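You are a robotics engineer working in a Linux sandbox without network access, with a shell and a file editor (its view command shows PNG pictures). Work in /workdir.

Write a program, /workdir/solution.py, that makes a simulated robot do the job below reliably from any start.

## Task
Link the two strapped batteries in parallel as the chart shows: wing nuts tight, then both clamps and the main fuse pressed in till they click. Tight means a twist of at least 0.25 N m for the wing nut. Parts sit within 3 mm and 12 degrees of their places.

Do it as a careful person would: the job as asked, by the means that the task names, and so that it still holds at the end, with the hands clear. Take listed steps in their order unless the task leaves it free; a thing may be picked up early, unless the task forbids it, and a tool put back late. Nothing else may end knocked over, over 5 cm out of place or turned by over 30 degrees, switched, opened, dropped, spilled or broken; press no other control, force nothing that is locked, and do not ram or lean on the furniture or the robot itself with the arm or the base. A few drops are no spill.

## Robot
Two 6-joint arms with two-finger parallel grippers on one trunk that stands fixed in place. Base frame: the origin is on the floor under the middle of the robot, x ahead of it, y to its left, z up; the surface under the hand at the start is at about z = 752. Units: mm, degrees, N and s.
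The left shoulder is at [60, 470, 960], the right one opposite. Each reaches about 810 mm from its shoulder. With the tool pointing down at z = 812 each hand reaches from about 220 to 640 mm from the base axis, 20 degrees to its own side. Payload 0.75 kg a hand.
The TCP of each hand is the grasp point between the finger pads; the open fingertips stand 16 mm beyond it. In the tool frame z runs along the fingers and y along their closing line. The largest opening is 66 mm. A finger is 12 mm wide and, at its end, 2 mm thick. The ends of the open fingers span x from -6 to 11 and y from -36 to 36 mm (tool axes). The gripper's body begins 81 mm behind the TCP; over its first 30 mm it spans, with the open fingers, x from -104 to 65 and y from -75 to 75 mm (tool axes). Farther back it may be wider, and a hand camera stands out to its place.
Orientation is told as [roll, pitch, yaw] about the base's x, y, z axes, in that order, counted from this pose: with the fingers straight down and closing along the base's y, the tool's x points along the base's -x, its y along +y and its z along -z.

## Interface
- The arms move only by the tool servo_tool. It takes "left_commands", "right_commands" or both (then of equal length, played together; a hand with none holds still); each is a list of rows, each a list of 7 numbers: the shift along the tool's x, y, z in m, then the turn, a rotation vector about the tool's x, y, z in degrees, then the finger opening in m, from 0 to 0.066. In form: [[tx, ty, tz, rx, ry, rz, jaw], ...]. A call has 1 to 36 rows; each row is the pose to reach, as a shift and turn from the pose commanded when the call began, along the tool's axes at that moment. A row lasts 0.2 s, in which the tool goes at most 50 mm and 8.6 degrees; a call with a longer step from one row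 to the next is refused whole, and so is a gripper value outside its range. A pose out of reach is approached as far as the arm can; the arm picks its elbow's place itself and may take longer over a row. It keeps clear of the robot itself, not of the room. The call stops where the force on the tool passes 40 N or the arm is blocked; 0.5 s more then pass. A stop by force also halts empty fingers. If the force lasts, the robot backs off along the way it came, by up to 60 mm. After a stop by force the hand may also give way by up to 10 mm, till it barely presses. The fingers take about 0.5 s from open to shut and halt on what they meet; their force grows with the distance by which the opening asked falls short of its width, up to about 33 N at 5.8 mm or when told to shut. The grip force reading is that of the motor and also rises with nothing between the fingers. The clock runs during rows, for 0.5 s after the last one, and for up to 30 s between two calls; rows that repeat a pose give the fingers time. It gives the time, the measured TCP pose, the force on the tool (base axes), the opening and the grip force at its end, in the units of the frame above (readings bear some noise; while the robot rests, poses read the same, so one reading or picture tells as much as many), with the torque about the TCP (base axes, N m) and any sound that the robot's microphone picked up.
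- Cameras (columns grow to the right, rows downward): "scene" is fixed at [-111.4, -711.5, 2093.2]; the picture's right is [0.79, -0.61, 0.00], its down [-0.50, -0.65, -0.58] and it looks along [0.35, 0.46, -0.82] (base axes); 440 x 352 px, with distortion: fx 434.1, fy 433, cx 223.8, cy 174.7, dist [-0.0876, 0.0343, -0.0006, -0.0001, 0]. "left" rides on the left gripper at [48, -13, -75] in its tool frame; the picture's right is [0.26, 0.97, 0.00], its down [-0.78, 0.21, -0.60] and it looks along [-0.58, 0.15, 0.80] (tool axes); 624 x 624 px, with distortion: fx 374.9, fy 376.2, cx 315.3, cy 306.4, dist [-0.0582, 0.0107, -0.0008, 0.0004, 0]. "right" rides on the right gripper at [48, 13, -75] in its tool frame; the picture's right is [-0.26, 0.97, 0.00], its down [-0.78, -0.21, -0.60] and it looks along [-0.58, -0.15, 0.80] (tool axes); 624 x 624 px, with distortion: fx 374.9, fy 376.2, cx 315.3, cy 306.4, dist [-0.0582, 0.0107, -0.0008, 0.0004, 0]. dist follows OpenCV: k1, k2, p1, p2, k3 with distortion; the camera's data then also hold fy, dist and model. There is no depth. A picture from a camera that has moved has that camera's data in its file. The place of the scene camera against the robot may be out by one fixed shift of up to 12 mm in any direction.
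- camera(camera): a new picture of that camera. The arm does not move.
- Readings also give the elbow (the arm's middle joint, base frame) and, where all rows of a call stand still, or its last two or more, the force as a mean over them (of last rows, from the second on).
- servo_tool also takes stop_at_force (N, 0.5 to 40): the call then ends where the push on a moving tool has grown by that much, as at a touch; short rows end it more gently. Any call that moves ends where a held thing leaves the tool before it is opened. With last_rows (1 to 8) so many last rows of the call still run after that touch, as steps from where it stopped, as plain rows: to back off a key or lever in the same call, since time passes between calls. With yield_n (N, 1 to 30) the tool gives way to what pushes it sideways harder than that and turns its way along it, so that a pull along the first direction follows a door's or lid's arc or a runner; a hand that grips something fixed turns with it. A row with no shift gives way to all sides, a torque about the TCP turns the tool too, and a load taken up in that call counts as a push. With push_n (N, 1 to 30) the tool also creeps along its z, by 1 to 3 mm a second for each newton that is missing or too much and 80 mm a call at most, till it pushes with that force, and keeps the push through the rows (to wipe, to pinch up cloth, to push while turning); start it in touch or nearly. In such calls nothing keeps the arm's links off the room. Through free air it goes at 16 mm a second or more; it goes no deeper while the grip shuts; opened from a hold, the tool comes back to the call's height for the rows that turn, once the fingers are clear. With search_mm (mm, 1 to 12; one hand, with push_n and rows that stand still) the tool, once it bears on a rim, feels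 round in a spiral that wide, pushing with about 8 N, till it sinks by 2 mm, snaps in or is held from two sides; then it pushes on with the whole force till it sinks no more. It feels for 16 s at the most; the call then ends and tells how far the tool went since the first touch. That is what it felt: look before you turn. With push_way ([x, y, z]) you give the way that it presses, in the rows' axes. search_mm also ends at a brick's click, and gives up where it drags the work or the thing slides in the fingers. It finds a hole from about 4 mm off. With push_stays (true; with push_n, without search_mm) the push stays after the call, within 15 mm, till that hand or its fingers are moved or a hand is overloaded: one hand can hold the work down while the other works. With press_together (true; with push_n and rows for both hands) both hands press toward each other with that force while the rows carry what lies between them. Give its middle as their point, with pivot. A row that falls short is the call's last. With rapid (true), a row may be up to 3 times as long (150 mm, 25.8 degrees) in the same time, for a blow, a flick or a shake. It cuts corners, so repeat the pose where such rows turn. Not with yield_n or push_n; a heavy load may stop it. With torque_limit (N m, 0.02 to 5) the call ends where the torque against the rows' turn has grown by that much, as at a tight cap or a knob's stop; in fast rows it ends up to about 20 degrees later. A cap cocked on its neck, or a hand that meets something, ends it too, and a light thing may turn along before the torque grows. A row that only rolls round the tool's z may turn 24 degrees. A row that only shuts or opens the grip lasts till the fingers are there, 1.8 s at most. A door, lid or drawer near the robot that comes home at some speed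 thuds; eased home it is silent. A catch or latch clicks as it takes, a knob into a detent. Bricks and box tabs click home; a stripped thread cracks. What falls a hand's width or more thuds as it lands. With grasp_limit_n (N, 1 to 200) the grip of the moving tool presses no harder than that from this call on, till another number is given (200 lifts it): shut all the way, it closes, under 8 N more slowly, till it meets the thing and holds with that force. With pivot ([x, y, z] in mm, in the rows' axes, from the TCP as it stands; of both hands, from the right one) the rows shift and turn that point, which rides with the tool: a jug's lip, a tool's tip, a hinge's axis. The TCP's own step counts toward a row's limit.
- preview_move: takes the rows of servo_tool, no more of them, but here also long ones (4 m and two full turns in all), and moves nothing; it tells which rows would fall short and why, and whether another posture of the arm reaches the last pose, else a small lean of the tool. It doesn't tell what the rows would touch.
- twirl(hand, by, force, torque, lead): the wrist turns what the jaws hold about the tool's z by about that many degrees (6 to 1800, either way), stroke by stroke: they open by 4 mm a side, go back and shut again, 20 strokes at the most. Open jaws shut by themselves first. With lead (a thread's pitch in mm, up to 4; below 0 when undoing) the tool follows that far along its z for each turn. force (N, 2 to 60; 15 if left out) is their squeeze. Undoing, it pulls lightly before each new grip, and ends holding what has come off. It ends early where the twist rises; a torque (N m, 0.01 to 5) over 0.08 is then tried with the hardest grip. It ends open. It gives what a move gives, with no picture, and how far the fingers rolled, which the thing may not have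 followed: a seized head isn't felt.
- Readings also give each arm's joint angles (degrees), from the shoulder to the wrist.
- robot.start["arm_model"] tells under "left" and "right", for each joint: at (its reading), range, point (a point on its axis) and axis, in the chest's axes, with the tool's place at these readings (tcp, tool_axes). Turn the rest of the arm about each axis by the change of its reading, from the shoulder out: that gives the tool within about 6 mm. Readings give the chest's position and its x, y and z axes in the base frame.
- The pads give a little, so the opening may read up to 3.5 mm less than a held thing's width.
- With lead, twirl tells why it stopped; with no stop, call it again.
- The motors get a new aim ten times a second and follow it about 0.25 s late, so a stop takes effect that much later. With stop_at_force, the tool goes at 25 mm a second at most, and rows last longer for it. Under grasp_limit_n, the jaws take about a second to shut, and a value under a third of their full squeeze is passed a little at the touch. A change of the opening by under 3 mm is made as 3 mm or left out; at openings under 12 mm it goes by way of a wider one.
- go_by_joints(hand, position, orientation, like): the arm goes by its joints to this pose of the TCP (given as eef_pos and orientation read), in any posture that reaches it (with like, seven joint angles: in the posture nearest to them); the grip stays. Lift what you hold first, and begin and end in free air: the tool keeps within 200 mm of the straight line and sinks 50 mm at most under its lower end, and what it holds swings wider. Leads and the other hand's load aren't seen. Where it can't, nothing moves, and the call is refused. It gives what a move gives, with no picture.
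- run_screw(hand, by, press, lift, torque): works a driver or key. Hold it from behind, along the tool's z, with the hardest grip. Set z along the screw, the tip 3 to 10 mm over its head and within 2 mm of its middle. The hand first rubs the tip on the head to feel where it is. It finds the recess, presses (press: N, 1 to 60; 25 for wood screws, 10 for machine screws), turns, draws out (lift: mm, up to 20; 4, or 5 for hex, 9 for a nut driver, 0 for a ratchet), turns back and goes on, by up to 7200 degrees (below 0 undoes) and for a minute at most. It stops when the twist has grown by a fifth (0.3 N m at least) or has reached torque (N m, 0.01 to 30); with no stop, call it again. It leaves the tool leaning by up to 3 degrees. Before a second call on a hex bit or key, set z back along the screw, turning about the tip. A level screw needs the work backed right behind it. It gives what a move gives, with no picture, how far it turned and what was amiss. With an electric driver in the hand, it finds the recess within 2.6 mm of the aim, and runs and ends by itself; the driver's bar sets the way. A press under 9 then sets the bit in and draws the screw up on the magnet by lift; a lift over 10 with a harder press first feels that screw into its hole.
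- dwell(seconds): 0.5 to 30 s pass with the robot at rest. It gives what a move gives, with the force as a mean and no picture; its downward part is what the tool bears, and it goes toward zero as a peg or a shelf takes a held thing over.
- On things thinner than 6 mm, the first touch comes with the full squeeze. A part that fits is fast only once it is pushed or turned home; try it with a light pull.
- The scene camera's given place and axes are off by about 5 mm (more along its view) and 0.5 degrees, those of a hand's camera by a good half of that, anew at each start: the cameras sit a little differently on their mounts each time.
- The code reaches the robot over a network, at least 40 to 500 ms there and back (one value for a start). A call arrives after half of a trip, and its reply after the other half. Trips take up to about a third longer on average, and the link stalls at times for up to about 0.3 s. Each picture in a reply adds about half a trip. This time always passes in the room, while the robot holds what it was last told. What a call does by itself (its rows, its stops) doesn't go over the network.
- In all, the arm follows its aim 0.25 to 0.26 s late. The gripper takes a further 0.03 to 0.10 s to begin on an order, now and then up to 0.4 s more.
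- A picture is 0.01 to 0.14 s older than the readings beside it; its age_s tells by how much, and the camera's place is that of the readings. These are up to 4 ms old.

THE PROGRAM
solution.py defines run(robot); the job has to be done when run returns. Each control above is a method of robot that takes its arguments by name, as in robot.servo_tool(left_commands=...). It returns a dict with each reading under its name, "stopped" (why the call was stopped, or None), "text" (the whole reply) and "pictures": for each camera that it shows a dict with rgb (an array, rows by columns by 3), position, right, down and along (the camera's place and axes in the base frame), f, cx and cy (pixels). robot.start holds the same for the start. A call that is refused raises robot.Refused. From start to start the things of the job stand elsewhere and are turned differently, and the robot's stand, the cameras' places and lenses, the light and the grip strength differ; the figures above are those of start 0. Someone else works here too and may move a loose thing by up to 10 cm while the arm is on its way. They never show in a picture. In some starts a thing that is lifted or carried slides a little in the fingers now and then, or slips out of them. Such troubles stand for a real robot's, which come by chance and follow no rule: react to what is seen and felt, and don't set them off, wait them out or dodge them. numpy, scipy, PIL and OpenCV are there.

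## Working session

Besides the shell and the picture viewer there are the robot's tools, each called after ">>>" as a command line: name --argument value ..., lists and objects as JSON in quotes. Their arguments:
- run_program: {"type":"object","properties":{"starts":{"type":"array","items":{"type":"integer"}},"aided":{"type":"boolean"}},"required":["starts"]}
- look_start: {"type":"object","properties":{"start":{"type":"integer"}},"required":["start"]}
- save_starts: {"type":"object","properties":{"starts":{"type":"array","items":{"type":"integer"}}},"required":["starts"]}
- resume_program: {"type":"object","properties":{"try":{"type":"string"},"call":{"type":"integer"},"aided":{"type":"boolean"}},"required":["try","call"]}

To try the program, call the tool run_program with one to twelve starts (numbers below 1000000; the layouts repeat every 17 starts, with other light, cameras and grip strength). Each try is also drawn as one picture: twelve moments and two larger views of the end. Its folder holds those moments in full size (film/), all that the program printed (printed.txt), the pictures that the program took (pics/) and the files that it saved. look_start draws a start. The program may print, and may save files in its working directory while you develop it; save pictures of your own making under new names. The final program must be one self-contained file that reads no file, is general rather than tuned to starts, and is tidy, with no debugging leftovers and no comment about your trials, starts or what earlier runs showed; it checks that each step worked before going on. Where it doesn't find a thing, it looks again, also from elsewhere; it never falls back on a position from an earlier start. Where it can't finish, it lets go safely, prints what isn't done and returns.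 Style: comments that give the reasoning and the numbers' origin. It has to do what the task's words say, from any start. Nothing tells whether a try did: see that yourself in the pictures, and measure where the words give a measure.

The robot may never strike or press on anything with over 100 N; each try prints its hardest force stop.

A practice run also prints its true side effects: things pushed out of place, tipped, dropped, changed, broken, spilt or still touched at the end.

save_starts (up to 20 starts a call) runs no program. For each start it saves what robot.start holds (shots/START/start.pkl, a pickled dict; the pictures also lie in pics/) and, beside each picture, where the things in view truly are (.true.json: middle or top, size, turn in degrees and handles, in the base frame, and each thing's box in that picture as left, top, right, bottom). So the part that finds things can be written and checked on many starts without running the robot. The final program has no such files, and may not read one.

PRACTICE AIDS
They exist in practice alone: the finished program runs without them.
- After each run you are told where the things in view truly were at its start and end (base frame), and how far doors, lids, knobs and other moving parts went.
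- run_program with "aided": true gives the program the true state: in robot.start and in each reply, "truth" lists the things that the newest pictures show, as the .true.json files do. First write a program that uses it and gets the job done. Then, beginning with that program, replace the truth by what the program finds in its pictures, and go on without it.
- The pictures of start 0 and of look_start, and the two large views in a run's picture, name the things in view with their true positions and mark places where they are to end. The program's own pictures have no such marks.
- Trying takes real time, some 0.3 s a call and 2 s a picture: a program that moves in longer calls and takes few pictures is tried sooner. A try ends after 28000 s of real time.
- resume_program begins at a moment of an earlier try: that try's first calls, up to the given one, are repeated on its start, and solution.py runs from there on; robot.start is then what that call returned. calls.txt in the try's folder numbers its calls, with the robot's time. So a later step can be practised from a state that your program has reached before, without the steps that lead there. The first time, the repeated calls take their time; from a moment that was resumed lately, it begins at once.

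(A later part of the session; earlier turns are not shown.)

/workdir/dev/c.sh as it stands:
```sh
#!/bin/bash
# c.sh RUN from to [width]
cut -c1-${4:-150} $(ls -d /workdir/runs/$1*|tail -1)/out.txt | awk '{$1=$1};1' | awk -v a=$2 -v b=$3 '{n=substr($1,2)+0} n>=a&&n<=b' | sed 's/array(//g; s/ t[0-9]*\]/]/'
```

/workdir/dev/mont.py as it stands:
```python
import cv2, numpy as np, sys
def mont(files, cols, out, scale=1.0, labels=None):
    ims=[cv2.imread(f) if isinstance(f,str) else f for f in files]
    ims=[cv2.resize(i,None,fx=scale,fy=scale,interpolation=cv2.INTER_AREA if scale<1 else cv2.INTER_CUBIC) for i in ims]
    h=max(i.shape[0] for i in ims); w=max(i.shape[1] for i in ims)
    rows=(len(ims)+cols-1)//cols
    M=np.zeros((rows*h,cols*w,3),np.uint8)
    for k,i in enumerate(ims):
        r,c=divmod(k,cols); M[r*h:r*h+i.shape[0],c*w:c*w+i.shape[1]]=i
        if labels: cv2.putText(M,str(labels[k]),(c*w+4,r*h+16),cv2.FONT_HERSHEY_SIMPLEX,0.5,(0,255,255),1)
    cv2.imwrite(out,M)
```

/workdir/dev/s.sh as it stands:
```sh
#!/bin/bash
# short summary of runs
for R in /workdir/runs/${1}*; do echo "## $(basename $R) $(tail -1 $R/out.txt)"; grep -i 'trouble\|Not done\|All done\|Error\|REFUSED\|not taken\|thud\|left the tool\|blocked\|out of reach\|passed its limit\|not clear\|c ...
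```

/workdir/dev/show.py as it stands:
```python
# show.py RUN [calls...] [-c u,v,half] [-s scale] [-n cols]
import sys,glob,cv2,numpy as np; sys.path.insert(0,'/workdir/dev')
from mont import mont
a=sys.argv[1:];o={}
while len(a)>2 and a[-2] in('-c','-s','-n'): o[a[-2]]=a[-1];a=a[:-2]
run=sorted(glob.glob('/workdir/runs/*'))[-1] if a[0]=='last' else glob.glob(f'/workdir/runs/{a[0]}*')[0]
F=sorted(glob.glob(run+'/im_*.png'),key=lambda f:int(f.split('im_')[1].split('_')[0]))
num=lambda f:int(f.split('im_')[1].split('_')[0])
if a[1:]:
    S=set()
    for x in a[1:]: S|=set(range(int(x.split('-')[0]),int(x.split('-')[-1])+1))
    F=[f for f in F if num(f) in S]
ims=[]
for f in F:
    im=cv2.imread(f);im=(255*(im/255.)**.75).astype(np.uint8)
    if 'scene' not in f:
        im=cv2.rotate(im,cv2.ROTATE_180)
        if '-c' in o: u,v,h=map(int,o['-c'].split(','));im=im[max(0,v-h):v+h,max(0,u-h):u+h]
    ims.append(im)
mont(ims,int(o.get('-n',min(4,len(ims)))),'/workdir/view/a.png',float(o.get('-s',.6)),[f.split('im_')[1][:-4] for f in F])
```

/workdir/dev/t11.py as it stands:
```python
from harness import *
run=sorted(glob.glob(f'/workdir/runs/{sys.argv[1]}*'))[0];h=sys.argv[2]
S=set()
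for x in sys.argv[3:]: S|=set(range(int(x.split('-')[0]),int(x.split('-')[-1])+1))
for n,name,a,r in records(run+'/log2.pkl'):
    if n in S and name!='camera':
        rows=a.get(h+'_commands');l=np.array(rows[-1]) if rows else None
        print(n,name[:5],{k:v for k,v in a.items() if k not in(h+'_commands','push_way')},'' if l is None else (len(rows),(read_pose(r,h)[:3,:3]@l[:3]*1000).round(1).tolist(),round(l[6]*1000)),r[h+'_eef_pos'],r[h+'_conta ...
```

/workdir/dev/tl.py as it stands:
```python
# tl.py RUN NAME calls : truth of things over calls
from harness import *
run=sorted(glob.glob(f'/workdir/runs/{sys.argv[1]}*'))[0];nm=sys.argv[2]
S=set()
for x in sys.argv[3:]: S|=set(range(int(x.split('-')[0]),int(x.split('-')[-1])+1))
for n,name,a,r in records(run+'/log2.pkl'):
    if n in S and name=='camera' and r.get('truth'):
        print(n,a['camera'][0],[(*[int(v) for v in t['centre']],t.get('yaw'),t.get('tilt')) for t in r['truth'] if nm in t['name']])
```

>>> run_program --starts '[200,201,202,203,204,205,206,207,208,209,210,211]' --aided true

```text
start 200: the program ran to its end; ended at 1837 s after 976 calls; force stops 0; side effects: none; picture: runs/055_start200/film.png
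truly, at the start (base frame, mm): red ring lug middle [296.0, -269.0, 746.0], turned -120.0 degrees; red ring lug middle [291.0, -432.0, 746.0], turned 116.0 degrees; black ring lug middle [362.0, 480.0, 746.0], turned -77.0 degrees; black ring lug middle [321.0, 322.0, 746.0], turned 47.0 degrees; wing nut middle [524.0, -259.0, 751.0], turned 31.0 degrees; wing nut middle [547.0, -357.0, 751.0], turned 3.0 degrees; red push-on clamp middle [646.0, -479.0, 752.0], turned -179.0 degrees; wing nut middle [390.0, 361.0, 751.0], turned -6.0 degrees; wing nut middle [466.0, 295.0, 751.0], turned -19.0 degrees; black push-on clamp middle [651.0, 551.0, 752.0], turned 0.0 degrees; main fuse middle [656.0, 441.0, 759.0], turned 5.0 degrees; black link middle [367.0, 394.0, 745.0]; red link middle [268.0, -350.0, 745.0]
truly, at the end (base frame, mm): red ring lug middle [325.0, 101.0, 929.0], turned -117.0 degrees; red ring lug middle [325.0, -63.0, 929.0], turned 118.0 degrees; black ring lug middle [614.0, 102.0, 929.0], turned -63.0 degrees; black ring lug middle [614.0, -62.0, 929.0], turned 63.0 degrees; wing nut middle [335.0, -80.0, 937.0], turned 117.0 degrees; wing nut middle [605.0, -80.0, 937.0], turned -110.0 degrees; red push-on clamp middle [395.0, -94.0, 935.0], turned -89.0 degrees; wing nut middle [605.0, 120.0, 937.0], turned -14.0 degrees; wing nut middle [335.0, 120.0, 937.0], turned -167.0 degrees; black push-on clamp middle [545.0, 134.0, 935.0], turned -91.0 degrees; main fuse middle [675.0, -294.0, 779.0], turned -90.0 degrees; red feed middle [470.0, -248.0, 821.0]; black feed middle [547.0, 289.0, 851.0]; red link middle [300.0, 19.0, 928.0]

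start 201: the program ran to its end; ended at 1902 s after 1040 calls; force stops 0; side effects: none; picture: runs/055_start201/film.png
truly, at the start (base frame, mm): red ring lug middle [332.0, -189.0, 746.0], turned -106.0 degrees; red ring lug middle [366.0, -349.0, 746.0], turned 130.0 degrees; black ring lug middle [311.0, 579.0, 746.0], turned -52.0 degrees; black ring lug middle [340.0, 418.0, 746.0], turned 72.0 degrees; wing nut middle [389.0, -151.0, 751.0], turned 22.0 degrees; wing nut middle [450.0, -172.0, 751.0], turned 13.0 degrees; red push-on clamp middle [686.0, -364.0, 752.0], turned 174.0 degrees; wing nut middle [480.0, 425.0, 751.0], turned 22.0 degrees; wing nut middle [423.0, 476.0, 751.0], turned -5.0 degrees; black push-on clamp middle [606.0, 629.0, 752.0], turned -6.0 degrees; main fuse middle [569.0, 535.0, 759.0], turned -8.0 degrees; red link middle [324.0, -274.0, 745.0]
truly, at the end (base frame, mm): red ring lug middle [326.0, 202.0, 929.0], turned -117.0 degrees; red ring lug middle [326.0, 38.0, 929.0], turned 117.0 degrees; black ring lug middle [614.0, 202.0, 929.0], turned -63.0 degrees; black ring lug middle [614.0, 38.0, 929.0], turned 62.0 degrees; wing nut middle [605.0, 20.0, 937.0], turned -70.0 degrees; wing nut middle [335.0, 20.0, 937.0], turned -53.0 degrees; red push-on clamp middle [395.0, 6.0, 935.0], turned -90.0 degrees; wing nut middle [335.0, 220.0, 937.0], turned -164.0 degrees; wing nut middle [605.0, 220.0, 937.0], turned 44.0 degrees; black push-on clamp middle [545.0, 234.0, 935.0], turned -90.0 degrees; black feed middle [536.0, 381.0, 839.0]; red link middle [301.0, 120.0, 928.0]; red feed middle [475.0, -151.0, 822.0]; fuse rest middle [569.0, 534.0, 746.0], turned -7.0 degrees

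start 202: the program ran to its end; ended at 1301 s after 924 calls; force stops 0; side effects: none; picture: runs/055_start202/film.png
truly, at the start (base frame, mm): red ring lug middle [384.0, -225.0, 746.0], turned -115.0 degrees; red ring lug middle [393.0, -388.0, 746.0], turned 121.0 degrees; black ring lug middle [349.0, 504.0, 746.0], turned -43.0 degrees; black ring lug middle [403.0, 350.0, 746.0], turned 81.0 degrees; wing nut middle [491.0, -220.0, 751.0], turned -6.0 degrees; wing nut middle [481.0, -293.0, 751.0], turned 47.0 degrees; red push-on clamp middle [723.0, -402.0, 752.0], turned -174.0 degrees; wing nut middle [603.0, 326.0, 751.0], turned 10.0 degrees; wing nut middle [480.0, 374.0, 751.0], turned 47.0 degrees; black push-on clamp middle [697.0, 591.0, 752.0], turned 5.0 degrees; main fuse middle [654.0, 485.0, 759.0], turned -31.0 degrees; black link middle [400.0, 436.0, 745.0]; red link middle [363.0, -308.0, 745.0]
truly, at the end (base frame, mm): red ring lug middle [375.0, 151.0, 929.0], turned -118.0 degrees; red ring lug middle [374.0, -12.0, 929.0], turned 118.0 degrees; black ring lug middle [664.0, 152.0, 929.0], turned -63.0 degrees; black ring lug middle [664.0, -12.0, 929.0], turned 63.0 degrees; wing nut middle [385.0, -30.0, 937.0], turned 119.0 degrees; wing nut middle [655.0, -30.0, 937.0], turned 105.0 degrees; red push-on clamp middle [445.0, -44.0, 935.0], turned -89.0 degrees; wing nut middle [385.0, 170.0, 937.0], turned 16.0 degrees; wing nut middle [655.0, 170.0, 937.0], turned 38.0 degrees; black push-on clamp middle [595.0, 184.0, 935.0], turned -91.0 degrees; main fuse middle [725.0, -244.0, 779.0], turned -90.0 degrees; black feed middle [596.0, 342.0, 841.0]; red link middle [349.0, 70.0, 928.0]; red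 feed middle [522.0, -199.0, 822.0]

start 203: the program ran to its end; ended at 1616 s after 1103 calls; force stops 0; side effects: none; picture: runs/055_start203/film.png
truly, at the start (base frame, mm): red ring lug middle [290.0, -340.0, 746.0], turned -120.0 degrees; red ring lug middle [284.0, -503.0, 746.0], turned 115.0 degrees; black ring lug middle [337.0, 461.0, 746.0], turned -77.0 degrees; black ring lug middle [294.0, 304.0, 746.0], turned 47.0 degrees; wing nut middle [379.0, -304.0, 751.0], turned -31.0 degrees; wing nut middle [295.0, -418.0, 751.0], turned 30.0 degrees; red push-on clamp middle [621.0, -500.0, 752.0], turned 180.0 degrees; wing nut middle [428.0, 278.0, 751.0], turned -14.0 degrees; wing nut middle [397.0, 334.0, 751.0], turned -5.0 degrees; black push-on clamp middle [553.0, 475.0, 752.0], turned -4.0 degrees; main fuse middle [588.0, 402.0, 759.0], turned 28.0 degrees; black link middle [340.0, 375.0, 745.0]
truly, at the end (base frame, mm): red ring lug middle [276.0, 52.0, 929.0], turned -117.0 degrees; red ring lug middle [277.0, -112.0, 929.0], turned 117.0 degrees; black ring lug middle [565.0, 51.0, 929.0], turned -63.0 degrees; black ring lug middle [565.0, -112.0, 929.0], turned 61.0 degrees; wing nut middle [285.0, -130.0, 937.0], turned 124.0 degrees; wing nut middle [555.0, -130.0, 937.0], turned 92.0 degrees; red push-on clamp middle [345.0, -144.0, 935.0], turned -89.0 degrees; wing nut middle [285.0, 70.0, 937.0], turned 178.0 degrees; wing nut middle [555.0, 70.0, 937.0], turned 8.0 degrees; black push-on clamp middle [496.0, 84.0, 935.0], turned -93.0 degrees; main fuse middle [625.0, -344.0, 782.0], turned 90.0 degrees; red feed middle [424.0, -300.0, 823.0]; black feed middle [490.0, 233.0, 840.0]; fuse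 rest middle [589.0, 399.0, 746.0], turned 28.0 degrees; red link middle [251.0, -30.0, 928.0]

start 204: the program ran to its end; ended at 1564 s after 943 calls; force stops 0; side effects: none; picture: runs/055_start204/film.png
truly, at the start (base frame, mm): red ring lug middle [266.0, -259.0, 746.0], turned -95.0 degrees; red ring lug middle [331.0, -409.0, 746.0], turned 141.0 degrees; black ring lug middle [315.0, 541.0, 746.0], turned -69.0 degrees; black ring lug middle [296.0, 379.0, 746.0], turned 55.0 degrees; wing nut middle [365.0, -215.0, 751.0], turned -33.0 degrees; wing nut middle [363.0, -319.0, 751.0], turned 14.0 degrees; red push-on clamp middle [630.0, -429.0, 752.0], turned 174.0 degrees; wing nut middle [411.0, 356.0, 751.0], turned -22.0 degrees; wing nut middle [363.0, 401.0, 751.0], turned 5.0 degrees; black push-on clamp middle [607.0, 566.0, 752.0], turned 5.0 degrees; main fuse middle [583.0, 501.0, 759.0], turned -3.0 degrees; red link middle [275.0, -344.0, 745.0]; black link middle [331.0, 457.0, 745.0]
truly, at the end (base frame, mm): red ring lug middle [276.0, 152.0, 929.0], turned -117.0 degrees; red ring lug middle [276.0, -12.0, 929.0], turned 118.0 degrees; black ring lug middle [564.0, 151.0, 929.0], turned -63.0 degrees; black ring lug middle [564.0, -12.0, 929.0], turned 62.0 degrees; wing nut middle [285.0, -30.0, 937.0], turned -54.0 degrees; wing nut middle [555.0, -30.0, 937.0], turned -105.0 degrees; red push-on clamp middle [345.0, -44.0, 935.0], turned -89.0 degrees; wing nut middle [285.0, 170.0, 937.0], turned -179.0 degrees; wing nut middle [555.0, 170.0, 937.0], turned 36.0 degrees; black push-on clamp middle [495.0, 184.0, 935.0], turned -91.0 degrees; black feed middle [498.0, 341.0, 842.0]; red feed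 middle [424.0, -202.0, 823.0]; red link middle [251.0, 70.0, 928.0]; fuse rest middle [583.0, 499.0, 746.0], turned -3.0 degrees

start 205: the program ran to its end; ended at 1476 s after 888 calls; force stops 0; side effects: none; picture: runs/055_start205/film.png
truly, at the start (base frame, mm): red ring lug middle [307.0, -295.0, 746.0], turned -101.0 degrees; red ring lug middle [355.0, -451.0, 746.0], turned 135.0 degrees; black ring lug middle [295.0, 517.0, 746.0], turned -57.0 degrees; black ring lug middle [308.0, 354.0, 746.0], turned 67.0 degrees; wing nut middle [542.0, -240.0, 751.0], turned 9.0 degrees; wing nut middle [415.0, -371.0, 751.0], turned 12.0 degrees; red push-on clamp middle [643.0, -512.0, 752.0], turned -173.0 degrees; wing nut middle [437.0, 287.0, 751.0], turned -30.0 degrees; wing nut middle [450.0, 444.0, 751.0], turned -20.0 degrees; black push-on clamp middle [637.0, 517.0, 752.0], turned 5.0 degrees; main fuse middle [636.0, 436.0, 759.0], turned 1.0 degrees
truly, at the end (base frame, mm): black ring lug middle [614.0, 102.0, 929.0], turned -63.0 degrees; black ring lug middle [614.0, -62.0, 929.0], turned 62.0 degrees; wing nut middle [605.0, -80.0, 937.0], turned -81.0 degrees; wing nut middle [335.0, 120.0, 937.0], turned -175.0 degrees; wing nut middle [605.0, 120.0, 937.0], turned -164.0 degrees; black push-on clamp middle [545.0, 134.0, 935.0], turned -91.0 degrees; main fuse middle [675.0, -295.0, 780.0], turned -90.0 degrees; red feed middle [465.0, -245.0, 816.0]; black feed middle [545.0, 288.0, 842.0]; red link middle [301.0, 20.0, 928.0]

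start 206: the program ran to its end; ended at 1624 s after 1001 calls; force stops 0; side effects: none; picture: runs/055_start206/film.png
truly, at the start (base frame, mm): red ring lug middle [364.0, -407.0, 746.0], turned -104.0 degrees; red ring lug middle [404.0, -566.0, 746.0], turned 132.0 degrees; black ring lug middle [324.0, 412.0, 746.0], turned -53.0 degrees; black ring lug middle [350.0, 251.0, 746.0], turned 71.0 degrees; wing nut middle [431.0, -415.0, 751.0], turned 30.0 degrees; wing nut middle [289.0, -345.0, 751.0], turned 38.0 degrees; red push-on clamp middle [634.0, -577.0, 752.0], turned -180.0 degrees; wing nut middle [482.0, 190.0, 751.0], turned -2.0 degrees; wing nut middle [409.0, 189.0, 751.0], turned -13.0 degrees; black push-on clamp middle [620.0, 457.0, 752.0], turned -8.0 degrees; main fuse middle [568.0, 318.0, 759.0], turned -5.0 degrees; black link middle [362.0, 336.0, 745.0]
truly, at the end (base frame, mm): red ring lug middle [328.0, 2.0, 929.0], turned -112.0 degrees; red ring lug middle [327.0, -162.0, 929.0], turned 117.0 degrees; black ring lug middle [614.0, 2.0, 929.0], turned -62.0 degrees; black ring lug middle [614.0, -162.0, 929.0], turned 62.0 degrees; wing nut middle [605.0, -180.0, 937.0], turned -100.0 degrees; red push-on clamp middle [395.0, -194.0, 935.0], turned -90.0 degrees; wing nut middle [335.0, 20.0, 937.0], turned 159.0 degrees; wing nut middle [605.0, 20.0, 937.0], turned 30.0 degrees; black push-on clamp middle [545.0, 34.0, 935.0], turned -91.0 degrees; main fuse middle [675.0, -395.0, 779.0], turned -90.0 degrees; red feed middle [468.0, -344.0, 818.0]; red link middle [303.0, -81.0, 928.0]; black feed middle [537.0, 186.0, 840.0]; fuse rest middle [568.0, 317.0, 746.0], turned -5.0 degrees

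start 207: the program ran to its end; ended at 1351 s after 956 calls; force stops 0; side effects: none; picture: runs/055_start207/film.png
truly, at the start (base frame, mm): red ring lug middle [303.0, -359.0, 746.0], turned -119.0 degrees; red ring lug middle [299.0, -522.0, 746.0], turned 116.0 degrees; black ring lug middle [354.0, 440.0, 746.0], turned -64.0 degrees; black ring lug middle [349.0, 277.0, 746.0], turned 60.0 degrees; wing nut middle [435.0, -404.0, 751.0], turned -18.0 degrees; wing nut middle [482.0, -343.0, 751.0], turned 18.0 degrees; red push-on clamp middle [674.0, -619.0, 752.0], turned -176.0 degrees; wing nut middle [402.0, 182.0, 751.0], turned -1.0 degrees; wing nut middle [317.0, 214.0, 751.0], turned 18.0 degrees; black push-on clamp middle [648.0, 418.0, 752.0], turned 3.0 degrees; main fuse middle [608.0, 357.0, 759.0], turned 4.0 degrees; red link middle [275.0, -440.0, 745.0]; red feed middle [543.0, -506.0, 745.0]; black link middle [377.0, 358.0, 745.0]
truly, at the end (base frame, mm): red ring lug middle [326.0, 2.0, 929.0], turned -117.0 degrees; red ring lug middle [326.0, -162.0, 929.0], turned 117.0 degrees; black ring lug middle [614.0, 2.0, 929.0], turned -63.0 degrees; black ring lug middle [614.0, -162.0, 929.0], turned 63.0 degrees; wing nut middle [605.0, -180.0, 937.0], turned -85.0 degrees; wing nut middle [605.0, 20.0, 937.0], turned 36.0 degrees; wing nut middle [335.0, 20.0, 937.0], turned -13.0 degrees; black push-on clamp middle [545.0, 34.0, 935.0], turned -89.0 degrees; main fuse middle [675.0, -395.0, 779.0], turned -90.0 degrees; red feed middle [467.0, -349.0, 817.0]; red link middle [301.0, -80.0, 928.0]; black feed middle [543.0, 189.0, 841.0]; fuse rest middle [608.0, 356.0, 746.0], turned 4.0 degrees

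start 208: the program ran to its end; ended at 1555 s after 1108 calls; force stops 0; side effects: none; picture: runs/055_start208/film.png
truly, at the start (base frame, mm): red ring lug middle [371.0, -254.0, 746.0], turned -123.0 degrees; red ring lug middle [357.0, -417.0, 746.0], turned 113.0 degrees; black ring lug middle [352.0, 489.0, 746.0], turned -61.0 degrees; black ring lug middle [354.0, 325.0, 746.0], turned 63.0 degrees; wing nut middle [471.0, -232.0, 751.0], turned -17.0 degrees; wing nut middle [532.0, -206.0, 751.0], turned 19.0 degrees; red push-on clamp middle [708.0, -446.0, 752.0], turned -174.0 degrees; black push-on clamp middle [702.0, 568.0, 752.0], turned 5.0 degrees; main fuse middle [626.0, 444.0, 759.0], turned 3.0 degrees
truly, at the end (base frame, mm): red ring lug middle [376.0, 152.0, 929.0], turned -117.0 degrees; red ring lug middle [377.0, -12.0, 929.0], turned 117.0 degrees; black ring lug middle [664.0, 151.0, 929.0], turned -63.0 degrees; black ring lug middle [664.0, -12.0, 929.0], turned 62.0 degrees; wing nut middle [385.0, -30.0, 937.0], turned 116.0 degrees; wing nut middle [655.0, -30.0, 937.0], turned -69.0 degrees; red push-on clamp middle [445.0, -44.0, 935.0], turned -89.0 degrees; wing nut middle [385.0, 170.0, 937.0], turned 10.0 degrees; wing nut middle [655.0, 170.0, 937.0], turned 41.0 degrees; black push-on clamp middle [595.0, 184.0, 935.0], turned -91.0 degrees; main fuse middle [725.0, -244.0, 779.0], turned -90.0 degrees; black feed middle [597.0, 341.0, 842.0]; red feed middle [519.0, -199.0, 819.0]; red link middle [351.0, 70.0, 928.0]; fuse rest middle [626.0, 444.0, 746.0], turned 4.0 degrees

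start 209: the program ran to its end; ended at 1736 s after 952 calls; force stops 0; side effects: none; picture: runs/055_start209/film.png
truly, at the start (base frame, mm): red ring lug middle [275.0, -265.0, 746.0], turned -111.0 degrees; red ring lug middle [293.0, -427.0, 746.0], turned 125.0 degrees; black ring lug middle [296.0, 502.0, 746.0], turned -71.0 degrees; black ring lug middle [271.0, 341.0, 746.0], turned 53.0 degrees; wing nut middle [396.0, -261.0, 751.0], turned 7.0 degrees; wing nut middle [449.0, -179.0, 751.0], turned -19.0 degrees; red push-on clamp middle [602.0, -466.0, 752.0], turned -178.0 degrees; wing nut middle [343.0, 395.0, 751.0], turned 19.0 degrees; wing nut middle [381.0, 433.0, 751.0], turned 0.0 degrees; black push-on clamp middle [582.0, 578.0, 752.0], turned 1.0 degrees; main fuse middle [584.0, 501.0, 759.0], turned -2.0 degrees; black link middle [309.0, 418.0, 745.0]
truly, at the end (base frame, mm): red ring lug middle [276.0, 152.0, 929.0], turned -117.0 degrees; red ring lug middle [276.0, -12.0, 929.0], turned 118.0 degrees; black ring lug middle [564.0, 152.0, 929.0], turned -63.0 degrees; black ring lug middle [564.0, -12.0, 929.0], turned 62.0 degrees; wing nut middle [555.0, -30.0, 937.0], turned -66.0 degrees; wing nut middle [285.0, -30.0, 937.0], turned -65.0 degrees; red push-on clamp middle [345.0, -44.0, 935.0], turned -89.0 degrees; wing nut middle [555.0, 170.0, 937.0], turned 36.0 degrees; wing nut middle [285.0, 170.0, 937.0], turned -17.0 degrees; black push-on clamp middle [495.0, 184.0, 935.0], turned -90.0 degrees; black feed middle [491.0, 337.0, 839.0]; red feed middle [416.0, -196.0, 816.0]; red link middle [251.0, 70.0, 928.0]; fuse rest middle [584.0, 501.0, 746.0], turned -3.0 degrees

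start 210: the program ran to its end; ended at 1546 s after 963 calls; force stops 0; side effects: none; picture: runs/055_start210/film.png
truly, at the start (base frame, mm): red ring lug middle [298.0, -217.0, 746.0], turned -125.0 degrees; red ring lug middle [277.0, -379.0, 746.0], turned 111.0 degrees; black ring lug middle [313.0, 536.0, 746.0], turned -81.0 degrees; black ring lug middle [260.0, 381.0, 746.0], turned 43.0 degrees; wing nut middle [478.0, -213.0, 751.0], turned 28.0 degrees; wing nut middle [377.0, -204.0, 751.0], turned 51.0 degrees; red push-on clamp middle [653.0, -460.0, 752.0], turned 173.0 degrees; wing nut middle [352.0, 398.0, 751.0], turned -22.0 degrees; black push-on clamp middle [585.0, 598.0, 752.0], turned -8.0 degrees; main fuse middle [575.0, 496.0, 759.0], turned 11.0 degrees; red link middle [262.0, -295.0, 745.0]; black link middle [311.0, 450.0, 745.0]
truly, at the end (base frame, mm): red ring lug middle [276.0, 152.0, 929.0], turned -117.0 degrees; red ring lug middle [277.0, -12.0, 929.0], turned 117.0 degrees; black ring lug middle [564.0, 151.0, 929.0], turned -62.0 degrees; black ring lug middle [564.0, -12.0, 929.0], turned 62.0 degrees; wing nut middle [285.0, -30.0, 937.0], turned 118.0 degrees; wing nut middle [555.0, -30.0, 937.0], turned -64.0 degrees; red push-on clamp middle [345.0, -44.0, 935.0], turned -90.0 degrees; wing nut middle [555.0, 170.0, 937.0], turned -160.0 degrees; wing nut middle [285.0, 170.0, 937.0], turned -165.0 degrees; black push-on clamp middle [495.0, 184.0, 935.0], turned -91.0 degrees; main fuse middle [625.0, -244.0, 779.0], turned 90.0 degrees; black feed middle [491.0, 340.0, 841.0]; red feed middle [423.0, -203.0, 821.0]; red link middle [251.0, 70.0, 928.0]; fuse rest middle [575.0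, 495.0, 746.0], turned 11.0 degrees

start 211: the program ran to its end; ended at 1572 s after 1023 calls; force stops 0; side effects: none; picture: runs/055_start211/film.png
truly, at the start (base frame, mm): red ring lug middle [271.0, -277.0, 746.0], turned -107.0 degrees; red ring lug middle [302.0, -438.0, 746.0], turned 129.0 degrees; black ring lug middle [258.0, 510.0, 746.0], turned -53.0 degrees; black ring lug middle [282.0, 349.0, 746.0], turned 71.0 degrees; wing nut middle [353.0, -237.0, 751.0], turned -18.0 degrees; wing nut middle [341.0, -288.0, 751.0], turned -15.0 degrees; red push-on clamp middle [620.0, -440.0, 752.0], turned 178.0 degrees; wing nut middle [340.0, 327.0, 751.0], turned -13.0 degrees; black link middle [296.0, 433.0, 745.0]
truly, at the end (base frame, mm): black ring lug middle [564.0, 152.0, 929.0], turned -62.0 degrees; black ring lug middle [564.0, -12.0, 929.0], turned 63.0 degrees; wing nut middle [555.0, -30.0, 937.0], turned 112.0 degrees; wing nut middle [555.0, 170.0, 937.0], turned 33.0 degrees; black push-on clamp middle [495.0, 184.0, 935.0], turned -91.0 degrees; main fuse middle [625.0, -244.0, 779.0], turned -90.0 degrees; black feed middle [499.0, 342.0, 842.0]; red feed middle [421.0, -199.0, 818.0]; red link middle [263.0, 67.0, 927.0]
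```

```bash
cd /workdir; dev/s.sh 055 170 8
```

```text
## 055_start200 [976 t1836] real 2645
[788 t1500]   < servo_tool stopped in row 5 (left hand): the held thing left the tool; the commanded pose is now the measured one
[788 t1503] Trouble with laying out the fuse: the left arm was stopped: stopped in row 5 (left hand): the held thing left the tool; the commanded pose is now the measured
[851 t1617]   < servo_tool left hand out of reach, approached as far as the arm can: row 1 (row 1: the arm is stretched; short by 7.0 mm and 0.0 degrees)
[853 t1619]   < servo_tool left hand out of reach, approached as far as the arm can: row 1 (row 1: the arm is stretched; short by 6.0 mm and 0.0 degrees)
[855 t1622]   < servo_tool left hand out of reach, approached as far as the arm can: row 1 (row 1: the arm is stretched; short by 6.0 mm and 0.0 degrees)
[864 t1634]   < servo_tool left hand out of reach, approached as far as the arm can: row 1 (row 1: the arm is stretched; short by 12.0 mm and 0.0 degrees)
[865 t1635]   < servo_tool left hand out of reach, approached as far as the arm can: row 1 (row 1: the arm is stretched; short by 7.0 mm and 0.0 degrees)
[866 t1636]   < servo_tool left hand out of reach, approached as far as the arm can: row 1 (row 1: the arm is stretched; short by 7.0 mm and 0.0 degrees)
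## 055_start201 [1040 t1902] real 2570
[1040 t1902] All done.
## 055_start202 [924 t1301] real 2222
[491 t698]   < servo_tool stopped in row 2 (right hand): the held thing left the tool; the commanded pose is now the measured one
[924 t1301] All done.
## 055_start203 [1103 t1616] real 2562
[395 t582]   < servo_tool right hand out of reach, approached as far as the arm can: row 1 (row 1: the arm can't take that pose from this posture; short by 16.0 mm and 5.
[395 t583] Trouble with the nut on the right - stud: the right arm fell short of a pose.
[1015 t1506]   < servo_tool stopped in row 7 (right hand): the held thing left the tool; the commanded pose is now the measured one
[1015 t1508] Trouble with the fuse: the right arm was stopped: stopped in row 7 (right hand): the held thing left the tool; the commanded pose is now the measured one.
[1064 t1569] not taken 0.0
[1103 t1616] All done.
## 055_start204 [943 t1564] real 2361
[666 t1109]   < servo_tool left hand out of reach, approached as far as the arm can: row 15 (row 15: the arm can't take that pose from this posture; short by 4.0 mm and 2
[943 t1564] All done.
## 055_start205 [888 t1476] real 2287
[888 t1476] All done.
## 055_start206 [1001 t1624] real 2481
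[1001 t1624] All done.
## 055_start207 [956 t1351] real 2306
[63 t83]   < servo_tool stopped in row 3 (right hand): the held thing left the tool; the commanded pose is now the measured one
[63 t85] not taken 0.0
[870 t1237] not taken 0.0
[956 t1351] All done.
## 055_start208 [1108 t1556] real 2423
[207 t278] Trouble with the black link: a black lug is not on its stud.
[1108 t1556] All done.
## 055_start209 [952 t1736] real 2444
[952 t1736] All done.
## 055_start210 [963 t1546] real 2353
[66 t98]   < servo_tool stopped in row 5 (right hand): the held thing left the tool; the commanded pose is now the measured one
[66 t101] Trouble with the red link: the right arm was stopped: stopped in row 5 (right hand): the held thing left the tool; the commanded pose is now the measured one.
[963 t1546] All done.
## 055_start211 [1023 t1572] real 2378
[728 t1113]   < servo_tool left hand out of reach, approached as far as the arm can: row 15 (row 15: the arm can't take that pose from this posture; short by 3.0 mm and 3
[912 t1405]   < servo_tool stopped in row 3 (left hand): the held thing left the tool; the commanded pose is now the measured one
[912 t1407] not taken 0.0
[1023 t1572] All done.
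```

```bash
cd /workdir; tail -3 runs/055_start200/out.txt | cut -c1-150; dev/c.sh 055_start203 1064 1103 170; python dev/tl.py 055_start211 "red ring" 700-1023 | tail -5
```

```text
[975 t1832] seated fuse 0.84 [ 0.3   0.78  0.57 -0.26  0.   -0.13]
[976 t1836] All done.
[976 t1836] real 2645
[1064] held 0.28 15 [ 2.69 -1.31 0.56 -0.24 -5.48 -1.25] 0.0
[1064] held 0.41 26 [ 1.09 -2.6 21.77 -0.24 -8.09 -1.22] 0.0
[1064] held 0.56 34 [ 4.3 -2.5 19.05 -0.26 -13.36 -1.61] 0.0
[1064] not taken 0.0
[1069] again fuse 0.86 97 [ 2.3 -0.4 0.3 -0.7 0.1 0.7]
[1072] take 0.83 90.91 [-0.05 -0.1 0.28 -0.6 0.1 -0.15]
[1075] at grasp [-0.5 -1.11 -1.62 -0.57 -0.34 0.34] [ 59.7 23. 82.4 2.6 58.9 -24.5] [-2. -4.2 -0.4]
[1079] seat [-0. -5. -0.]
[1083] holder 0.52 55.29 [ 1.05 -0.35 1.69 0.06 0.77 -0.09]
[1090] lowered fuse {} [ 0.6 -0.42 7.34] [ 0.1 -0.32 -0.01] [-11.4 -1.1 9.3]
[1092] < servo_tool heard: snap
[1092] press 16 [-3.8 -1.7 17.9] [ 615.95 -342.35 784.75] 20.6
[1097] eased [1. 0.2 2.8] [ 615.38 -342.22 785.3 ]
[1099] not risen [-2.88 0.01 -9.56 -0.21 1.07 -0.12] [ 3.4 0.8 -1.7]
[1102] seated fuse 0.85 [ 0.34 0.9 3.03 -0.13 0. 0.02]
[1103] All done.
[1103] real 2562
995 r [(276, -12, 929, 117.0, 0)]
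999 r [(276, -12, 929, 117.0, 0)]
1006 r [(276, -12, 929, 117.0, 0)]
1009 r [(276, -12, 929, 117.0, 0)]
1022 r [(276, -12, 929, 117.0, 0)]
```

View /workdir/runs/055_start211/film.png

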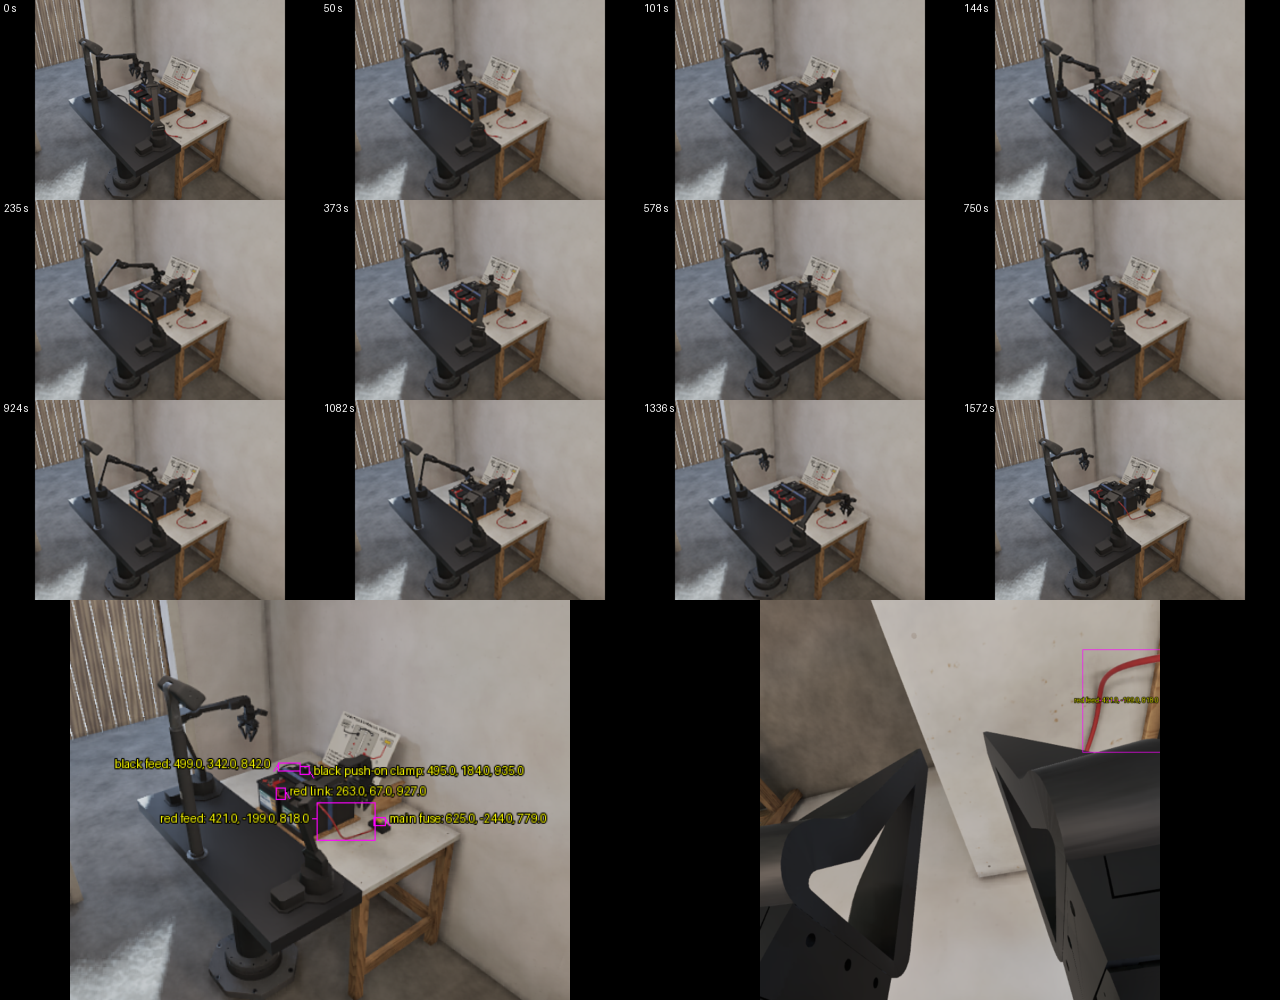

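```bash
cd /workdir; python dev/t11.py 055_start203 right 1086-1102; echo; python dev/tl.py 055_start211 "red link" 100-1023 | awk '{$1="";print}' | uniq -c | head -20; python dev/tl.py 055_start211 "red ring" 500-1023 | awk '{$1="";print}' | sort | uniq -c | sort -rn | head -5; grep -h "seated fuse" runs/050*/out.txt runs/055*/out.txt | cut -d' ' -f3- | cut -c1-70
```

```text
1086 servo {} (1, [0.3, 1.1, 0.4], 0) [625.9, -343.5, 803.6] [-0.2, 0.2, 0.3] 20.6 
1087 servo {} (1, [-1.4, 0.1, -0.3], 0) [623.6, -343.6, 803.4] [-5.1, -0.4, 0.0] 20.6 
1088 servo {'push_n': 8} (10, [0.0, 0.0, 0.0], 0) [623.3, -342.8, 794.1] [-10.6, -2.4, 10.4] 20.6 
1089 dwell {'seconds': 0.5}  [623.3, -342.8, 794.0] [-11.4, -1.1, 9.3] 20.6 
1091 servo {} (1, [-6.2, 3.2, -3.1], 0) [623.0, -342.6, 793.0] [-0.2, -0.7, 11.4] 20.6 
1092 servo {'push_n': 16} (10, [0.0, -0.0, -0.0], 0) [623.0, -341.9, 786.8] [-3.8, -1.7, 17.9] 20.6 
1093 servo {} (1, [4.4, -0.7, 8.5], 0) [622.7, -341.9, 786.9] [-8.4, -0.3, 12.1] 20.6 
1094 servo {} (1, [-1.0, 4.8, 4.2], 0) [622.6, -341.7, 787.1] [-5.3, -1.7, 6.1] 20.6 
1095 servo {} (1, [-0.3, -1.0, 1.7], 0) [622.6, -341.7, 787.2] [-2.6, -1.4, 5.1] 20.6 
1096 servo {} (1, [0.8, -1.7, 1.9], 0) [622.5, -341.8, 787.3] [-3.8, -0.8, 2.3] 20.6 
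1097 servo {} (1, [-1.1, 0.2, 0.2], 0) [622.5, -341.8, 787.3] [1.0, 0.2, 2.8] 20.6 
1098 servo {} (1, [0.0, 0.0, 0.0], 28) [621.7, -342.2, 786.9] [-0.8, -0.6, 0.8] 27.5 
1099 servo {} (4, [3.2, -6.9, 38.2], 28) [617.7, -345.5, 807.1] [3.4, 0.8, -1.7] 27.5 
1100 servo {} (1, [2.8, 0.3, 9.7], 28) [618.9, -346.2, 815.5] [1.4, 0.8, -1.9] 27.5 
1101 dwell {'seconds': 0.5}  [618.9, -346.4, 815.9] [1.7, 0.9, -1.3] 27.5 

      1  l [(266, 75, 943, None, None)]
      1  l [(248, 69, 945, None, None)]
      1  l [(250, 70, 934, None, None)]
      1  l [(250, 70, 924, None, None)]
      1  r [(250, 70, 924, None, None)]
      1  l [(250, 70, 924, None, None)]
      4  l []
      4  l [(250, 70, 924, None, None)]
      6  r [(250, 70, 924, None, None)]
      1  l [(250, 70, 924, None, None)]
     57  r [(250, 70, 924, None, None)]
      1  r [(250, 70, 926, None, None)]
     48  l [(250, 70, 926, None, None)]
      3  l []
      4  l [(250, 70, 926, None, None)]
      1  l [(263, 67, 927, None, None)]
      8  r [(263, 67, 927, None, None)]
      1  l [(263, 67, 927, None, None)]
      5  l []
      2  l [(263, 67, 927, None, None)]
     55  l [(276, 151, 929, -118.0, 4), (276, -12, 929, 117.0, 0)]
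     15  l [(283, 150, 929, -97.0, 0), (276, -12, 929, 117.0, 0)]
     10  r [(283, 150, 929, -97.0, 0), (276, -12, 929, 117.0, 0)]
      7  r [(276, -12, 929, 117.0, 0)]
      1  r [(276, 151, 929, -118.0, 4), (276, -12, 929, 117.0, 0)]
seated fuse 0.76 [-0.15 -0.01  0.26 -0.94  0.01 -0.  ]
seated fuse 0.73 [ 1.23  0.97  0.15  0.08 -0.   -0.16]
seated fuse 0.75 [ 0.22  0.7   0.35 -0.23  0.   -0.37]
seated fuse 0.73 [ 0.58  1.04 -0.24 -1.25  0.   -0.58]
seated fuse 0.72 [ 0.57  0.88  0.97  0.05  0.   -0.07]
seated fuse 0.8 [ 0.77  0.22 -0.4  -0.16  0.   -0.02]
seated fuse 0.76 [ 0.18  0.93  0.49 -0.73  0.   -0.53]
seated fuse 0.78 [ 0.92  0.94  0.32 -0.33  0.   -0.56]
seated fuse 0.82 [-0.18  0.07  0.96  0.3  -0.    0.01]
seated fuse 0.84 [ 0.3   0.78  0.57 -0.26  0.   -0.13]
seated fuse 0.73 [ 0.94  1.36  1.11 -0.44  0.   -0.65]
seated fuse 0.71 [ 0.46  1.13  0.79  0.02  0.   -0.07]
seated fuse 0.85 [ 0.34  0.9   3.03 -0.13  0.    0.02]
seated fuse 0.78 [ 0.48  0.75  0.03 -0.39  0.   -0.22]
seated fuse 0.78 [ 0.52  0.81  0.62  0.11 -0.   -0.32]
seated fuse 0.79 [ 0.49  0.49  0.66 -0.35  0.   -0.04]
seated fuse 0.73 [ 0.8   0.5   0.4  -0.28  0.   -0.29]
seated fuse 0.66 [0.08 0.74 1.11 0.08 0.   0.19]
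seated fuse 0.7 [ 0.87  0.89  0.51  1.35 -0.02  0.39]
seated fuse 0.77 [ 0.58  0.83  0.5  -0.76  0.   -0.2 ]
seated fuse 0.75 [ 0.69  1.11 -0.46 -0.13  0.   -0.17]
```

```bash
cd /workdir; python dev/tl.py 055_start211 "red ring" 740-830 | cut -c1-90 | uniq -f2 ; dev/c.sh 055_start211 750 830 200 | grep -v '\] \.' | head -40; grep -h "seated [rb]" runs/055*/out.txt | cut -d' ' -f3- | cut -c1-70 | head -8
```

```text
741 l [(276, 151, 929, -118.0, 4), (276, -12, 929, 117.0, 0)]
[750] take 0.78 139.97 [ 0.12 -0.25 0.07 0.19 -0.2 -0.67]
[753] at grasp [-1.4 -0.56 -0.97 0.2 0.38 -0.16] [ 3. 32.9 102. -3. 45.5 106. ] [-2.2 -0.1 0.9]
[768] held 0.8 125 [ 2.4 -0.03 -0.31 0.34 8.87 0.77] 36.8
[768] lowered wing nut {} [ 2.51 -3.92 11.69] [ 4.48 6.38 -1.14] [ 1.6 -1.6 8. ]
[769] < servo_tool the left tool went since the first touch: [-2.3, 3.7, -3.4]
[771] held 0.84 131 [ 0.44 0.04 -2.5 -0.4 -6.87 4.36] 36.6
[771] lowered wing nut {'search_mm': 5} [-0.27 -0.06 10.46] [-0.37 -0.07 -5.77] [ 5.3 -9.8 8.3]
[771] engage from a 80.88
[778] not risen [-0.99 2.86 -8.13 1.54 1.03 0.34] [-0.3 0.1 -1.9]
[782] nut 0.78 139 [ 0.07 -0.84 0.46] h 10.71 a 111.27 true (112, 944.0, 0)
[784] fork [ 0.21 0.51 -0.28 0.08 0.18 0.27]
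seated red clamp 0.89 [-0.49 -1.18  0.84  0.21  0.28  1.3 ]
seated black clamp 0.72 [-0.8   1.06 -0.72  1.43  1.19  1.19]
seated red clamp 0.79 [-0.67 -1.75  0.5   1.27  0.32 -0.14]
seated black clamp 0.78 [-0.18 -0.11 -0.79  0.25  1.23  0.44]
seated red clamp 0.79 [-0.45 -2.48  1.13  1.34  0.49  1.51]
seated black clamp 0.7 [-0.18  0.89 -0.85 -0.04  1.13  0.25]
seated red clamp 0.9 [ 0.1  -0.5   0.42  0.12  0.41  1.03]
seated black clamp 0.78 [-0.28  0.4  -1.57  0.26  1.48 -3.15]
```

```bash
cd /workdir; cat dev/tl.py; dev/c.sh 055_start211 784 850 200 | grep -v '\] \.' | head -12;  python dev/tl.py 055_start211 "red ring" 770-900 | cut -c1-90 | head -12; python dev/t11.py 055_start211 left 812-835 | cut -c1-170
```

```text
# tl.py RUN NAME calls : truth of things over calls
from harness import *
run=sorted(glob.glob(f'/workdir/runs/{sys.argv[1]}*'))[0];nm=sys.argv[2]
S=set()
for x in sys.argv[3:]: S|=set(range(int(x.split('-')[0]),int(x.split('-')[-1])+1))
for n,name,a,r in records(run+'/log2.pkl'):
    if n in S and name=='camera' and r.get('truth'):
        print(n,a['camera'][0],[(*[int(v) for v in t['centre']],t.get('yaw'),t.get('tilt')) for t in r['truth'] if nm in t['name']])
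[784] fork [ 0.21 0.51 -0.28 0.08 0.18 0.27]
[843] < servo_tool stopped in row 5 (left hand): the torque grew by the amount asked; the commanded pose is now the measured one
[843] stopped 14 [ 54.2 6.7 102.7 -2.3 70.4 16.7] [-0.02 0.03 -0.04] 25.8
771 l [(276, 151, 929, -118.0, 4), (276, -12, 929, 117.0, 0)]
782 l [(276, 151, 929, -118.0, 4), (276, -12, 929, 117.0, 0)]
858 l [(283, 150, 929, -97.0, 0), (276, -12, 929, 117.0, 0)]
862 r [(283, 150, 929, -97.0, 0), (276, -12, 929, 117.0, 0)]
865 r [(283, 150, 929, -97.0, 0), (276, -12, 929, 117.0, 0)]
868 r [(283, 150, 929, -97.0, 0), (276, -12, 929, 117.0, 0)]
875 r [(283, 150, 929, -97.0, 0), (276, -12, 929, 117.0, 0)]
879 r [(283, 150, 929, -97.0, 0), (276, -12, 929, 117.0, 0)]
883 r [(283, 150, 929, -97.0, 0), (276, -12, 929, 117.0, 0)]
886 r [(283, 150, 929, -97.0, 0), (276, -12, 929, 117.0, 0)]
897 r [(283, 150, 929, -97.0, 0), (276, -12, 929, 117.0, 0)]
812 servo {} (1, [-0.0, -0.0, -0.0], 48) [285.8, 172.4, 951.9] [0.5, -0.2, -0.4] 48.0 
813 servo {} (9, [0.0, 0.0, 0.0], 48) [268.5, 161.1, 952.0] [-8.3, -4.1, 1.5] 47.5 
814 servo {} (1, [-0.0, -0.0, -0.0], 26) [278.4, 167.3, 952.7] [-2.8, -1.0, -1.1] 25.6 
815 servo {'torque_limit': 0.35} (9, [0.0, 0.0, 0.0], 26) [286.9, 172.8, 953.0] [1.5, -1.0, 0.7] 25.9 
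816 servo {} (1, [-0.0, -0.0, -0.0], 48) [285.5, 171.5, 952.7] [1.3, -2.6, 1.3] 47.9 
817 servo {} (9, [0.0, 0.0, 0.0], 48) [284.4, 171.2, 952.7] [-1.9, 1.5, 0.9] 47.9 
818 servo {} (1, [-0.0, -0.0, -0.0], 26) [284.8, 171.7, 952.7] [-0.1, 1.0, -0.7] 25.9 
819 servo {'torque_limit': 0.35} (9, [0.0, 0.0, 0.0], 26) [285.8, 171.1, 952.6] [0.0, 1.1, 1.2] 26.1 
820 servo {} (1, [-0.0, -0.0, -0.0], 48) [286.0, 170.5, 952.7] [0.6, -1.6, 0.6] 48.1 
821 servo {} (9, [0.0, 0.0, 0.0], 48) [268.1, 160.4, 951.9] [-6.9, -5.0, 0.9] 47.9 
822 servo {} (1, [-0.0, -0.0, -0.0], 26) [269.6, 158.3, 952.6] [-3.5, -6.9, -3.2] 26.6 
823 servo {'torque_limit': 0.35} (9, [0.0, 0.0, 0.0], 26) [289.4, 176.1, 952.5] [2.9, 1.9, 1.2] 26.4 
824 servo {} (1, [-0.0, -0.0, -0.0], 48) [285.2, 172.3, 952.2] [0.3, -0.7, 0.9] 48.4 
825 servo {} (9, [0.0, 0.0, 0.0], 48) [267.8, 161.2, 952.2] [-7.5, -4.3, 0.8] 47.9 
826 servo {} (1, [-0.0, -0.0, -0.0], 26) [269.7, 155.9, 952.2] [-3.9, -9.4, -5.5] 27.1 
827 servo {'torque_limit': 0.35} (9, [0.0, 0.0, 0.0], 26) [291.1, 176.4, 952.2] [3.9, 2.8, 1.4] 25.9 
828 servo {} (1, [-0.0, -0.0, -0.0], 48) [285.3, 171.2, 952.2] [0.5, -1.4, 0.5] 47.9 
829 servo {} (9, [0.0, 0.0, 0.0], 48) [268.0, 160.5, 951.9] [-7.4, -4.4, 0.8] 47.4 
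830 servo {} (1, [-0.0, -0.0, -0.0], 26) [277.2, 167.0, 952.1] [-2.5, -1.4, 0.0] 26.4 
831 servo {'torque_limit': 0.35} (9, [0.0, 0.0, 0.0], 26) [301.7, 181.8, 951.7] [9.9, 2.2, -3.8] 27.1 
832 servo {} (1, [-0.0, -0.0, -0.0], 48) [284.4, 171.9, 951.4] [-0.3, 0.5, -0.2] 48.1 
833 servo {} (9, [0.0, 0.0, 0.0], 48) [268.0, 160.0, 951.4] [-5.3, -5.9, 0.7] 47.7 
834 servo {} (1, [-0.0, -0.0, -0.0], 26) [281.2, 169.1, 951.3] [-0.3, -2.3, -0.2] 25.8 
835 servo {'torque_limit': 0.35} (9, [0.0, 0.0, 0.0], 26) [287.2, 173.6, 951.7] [2.6, -0.9, -2.1] 26.2 
```

```bash
cd /workdir; python dev/t11.py 055_start211 left 779-811 836-856 | grep -v '(1, ' | cut -c1-130; python dev/show.py 055_start211 771 782 858 -s 0.7 -n 3
```

```text
780 servo {} (3, [-2.3, 4.0, 10.4], 48) [286.5, 170.1, 988.0] [0.7, -0.9, -2.2] 47.7 
781 dwell {'seconds': 0.5}  [286.4, 170.2, 988.4] [1.3, 1.1, -2.7] 47.7 
783 servo {} (5, [-1.6, 3.3, -42.9], 48) [286.5, 168.9, 959.5] [1.0, 0.3, 2.4] 47.7 
785 servo {} (2, [0.0, 0.0, 0.0], 48) [285.0, 169.8, 955.9] [0.0, 0.5, 1.0] 47.7 
787 servo {'torque_limit': 0.35} (7, [0.0, 0.0, 0.0], 26) [286.0, 170.9, 955.2] [0.0, 0.2, 3.5] 25.9 
789 servo {} (9, [0.0, 0.0, 0.0], 48) [284.5, 171.1, 954.0] [-0.8, 0.2, 0.0] 48.0 
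791 servo {'torque_limit': 0.35} (9, [0.0, 0.0, 0.0], 26) [287.2, 172.8, 954.0] [1.3, 0.9, 0.6] 26.2 
793 servo {} (9, [0.0, 0.0, 0.0], 48) [285.6, 171.4, 953.5] [0.7, -0.8, 0.4] 48.3 
795 servo {'torque_limit': 0.35} (9, [0.0, 0.0, 0.0], 26) [285.3, 171.2, 953.3] [0.5, 0.9, -0.2] 25.9 
797 servo {} (9, [0.0, 0.0, 0.0], 48) [285.0, 170.5, 953.0] [0.5, -0.6, 0.8] 47.9 
799 servo {'torque_limit': 0.35} (9, [0.0, 0.0, 0.0], 26) [286.6, 172.8, 953.0] [2.2, 1.1, -1.3] 26.1 
801 servo {} (9, [0.0, 0.0, 0.0], 48) [284.8, 171.0, 952.6] [0.1, -0.9, 0.8] 48.1 
803 servo {'torque_limit': 0.35} (9, [0.0, 0.0, 0.0], 26) [287.2, 172.9, 952.8] [2.1, -0.2, -1.6] 26.4 
805 servo {} (9, [0.0, 0.0, 0.0], 48) [284.5, 170.9, 952.5] [1.8, -2.0, 0.7] 48.4 
807 servo {'torque_limit': 0.35} (9, [0.0, 0.0, 0.0], 26) [287.4, 172.9, 952.4] [2.3, -0.8, 1.9] 26.6 
809 servo {} (9, [0.0, 0.0, 0.0], 48) [284.4, 170.7, 952.2] [1.9, -2.2, 0.5] 47.5 
811 servo {'torque_limit': 0.35} (9, [0.0, 0.0, 0.0], 26) [287.0, 173.3, 952.1] [1.4, 0.1, -0.9] 25.9 
837 servo {} (9, [0.0, 0.0, 0.0], 48) [267.2, 160.7, 951.5] [-8.8, -2.8, 0.5] 48.0 
839 servo {'torque_limit': 0.35} (9, [0.0, 0.0, 0.0], 26) [284.9, 172.0, 951.7] [-0.2, 0.1, -0.1] 25.9 
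841 servo {} (9, [0.0, 0.0, 0.0], 48) [258.5, 158.9, 951.5] [-13.2, -2.1, 0.2] 46.6 
843 servo {'torque_limit': 0.35} (9, [-0.0, 0.0, -0.0], 26) [287.3, 167.9, 952.2] [-0.5, 1.1, -0.8] 25.8 stopped in row 5 (left ha
844 servo {} (2, [0.0, 0.0, 0.0], 26) [288.0, 167.9, 952.1] [-0.7, 0.0, -0.2] 25.8 
852 servo {} (2, [-0.0, -0.0, -0.0], 26) [288.0, 168.2, 951.9] [0.1, 0.9, 0.1] 25.8 
854 servo {} (4, [8.3, 7.2, 36.2], 48) [293.4, 175.3, 979.6] [-0.1, -0.5, -2.4] 47.9 
855 servo {} (2, [-0.2, 0.1, 15.1], 48) [294.3, 176.2, 995.8] [-0.3, -0.5, -1.3] 47.9 
856 servo {} (7, [-14.5, 3.1, -7.9], 66) [281.6, 171.7, 1001.7] [0.4, -0.7, 2.0] 65.8 
```

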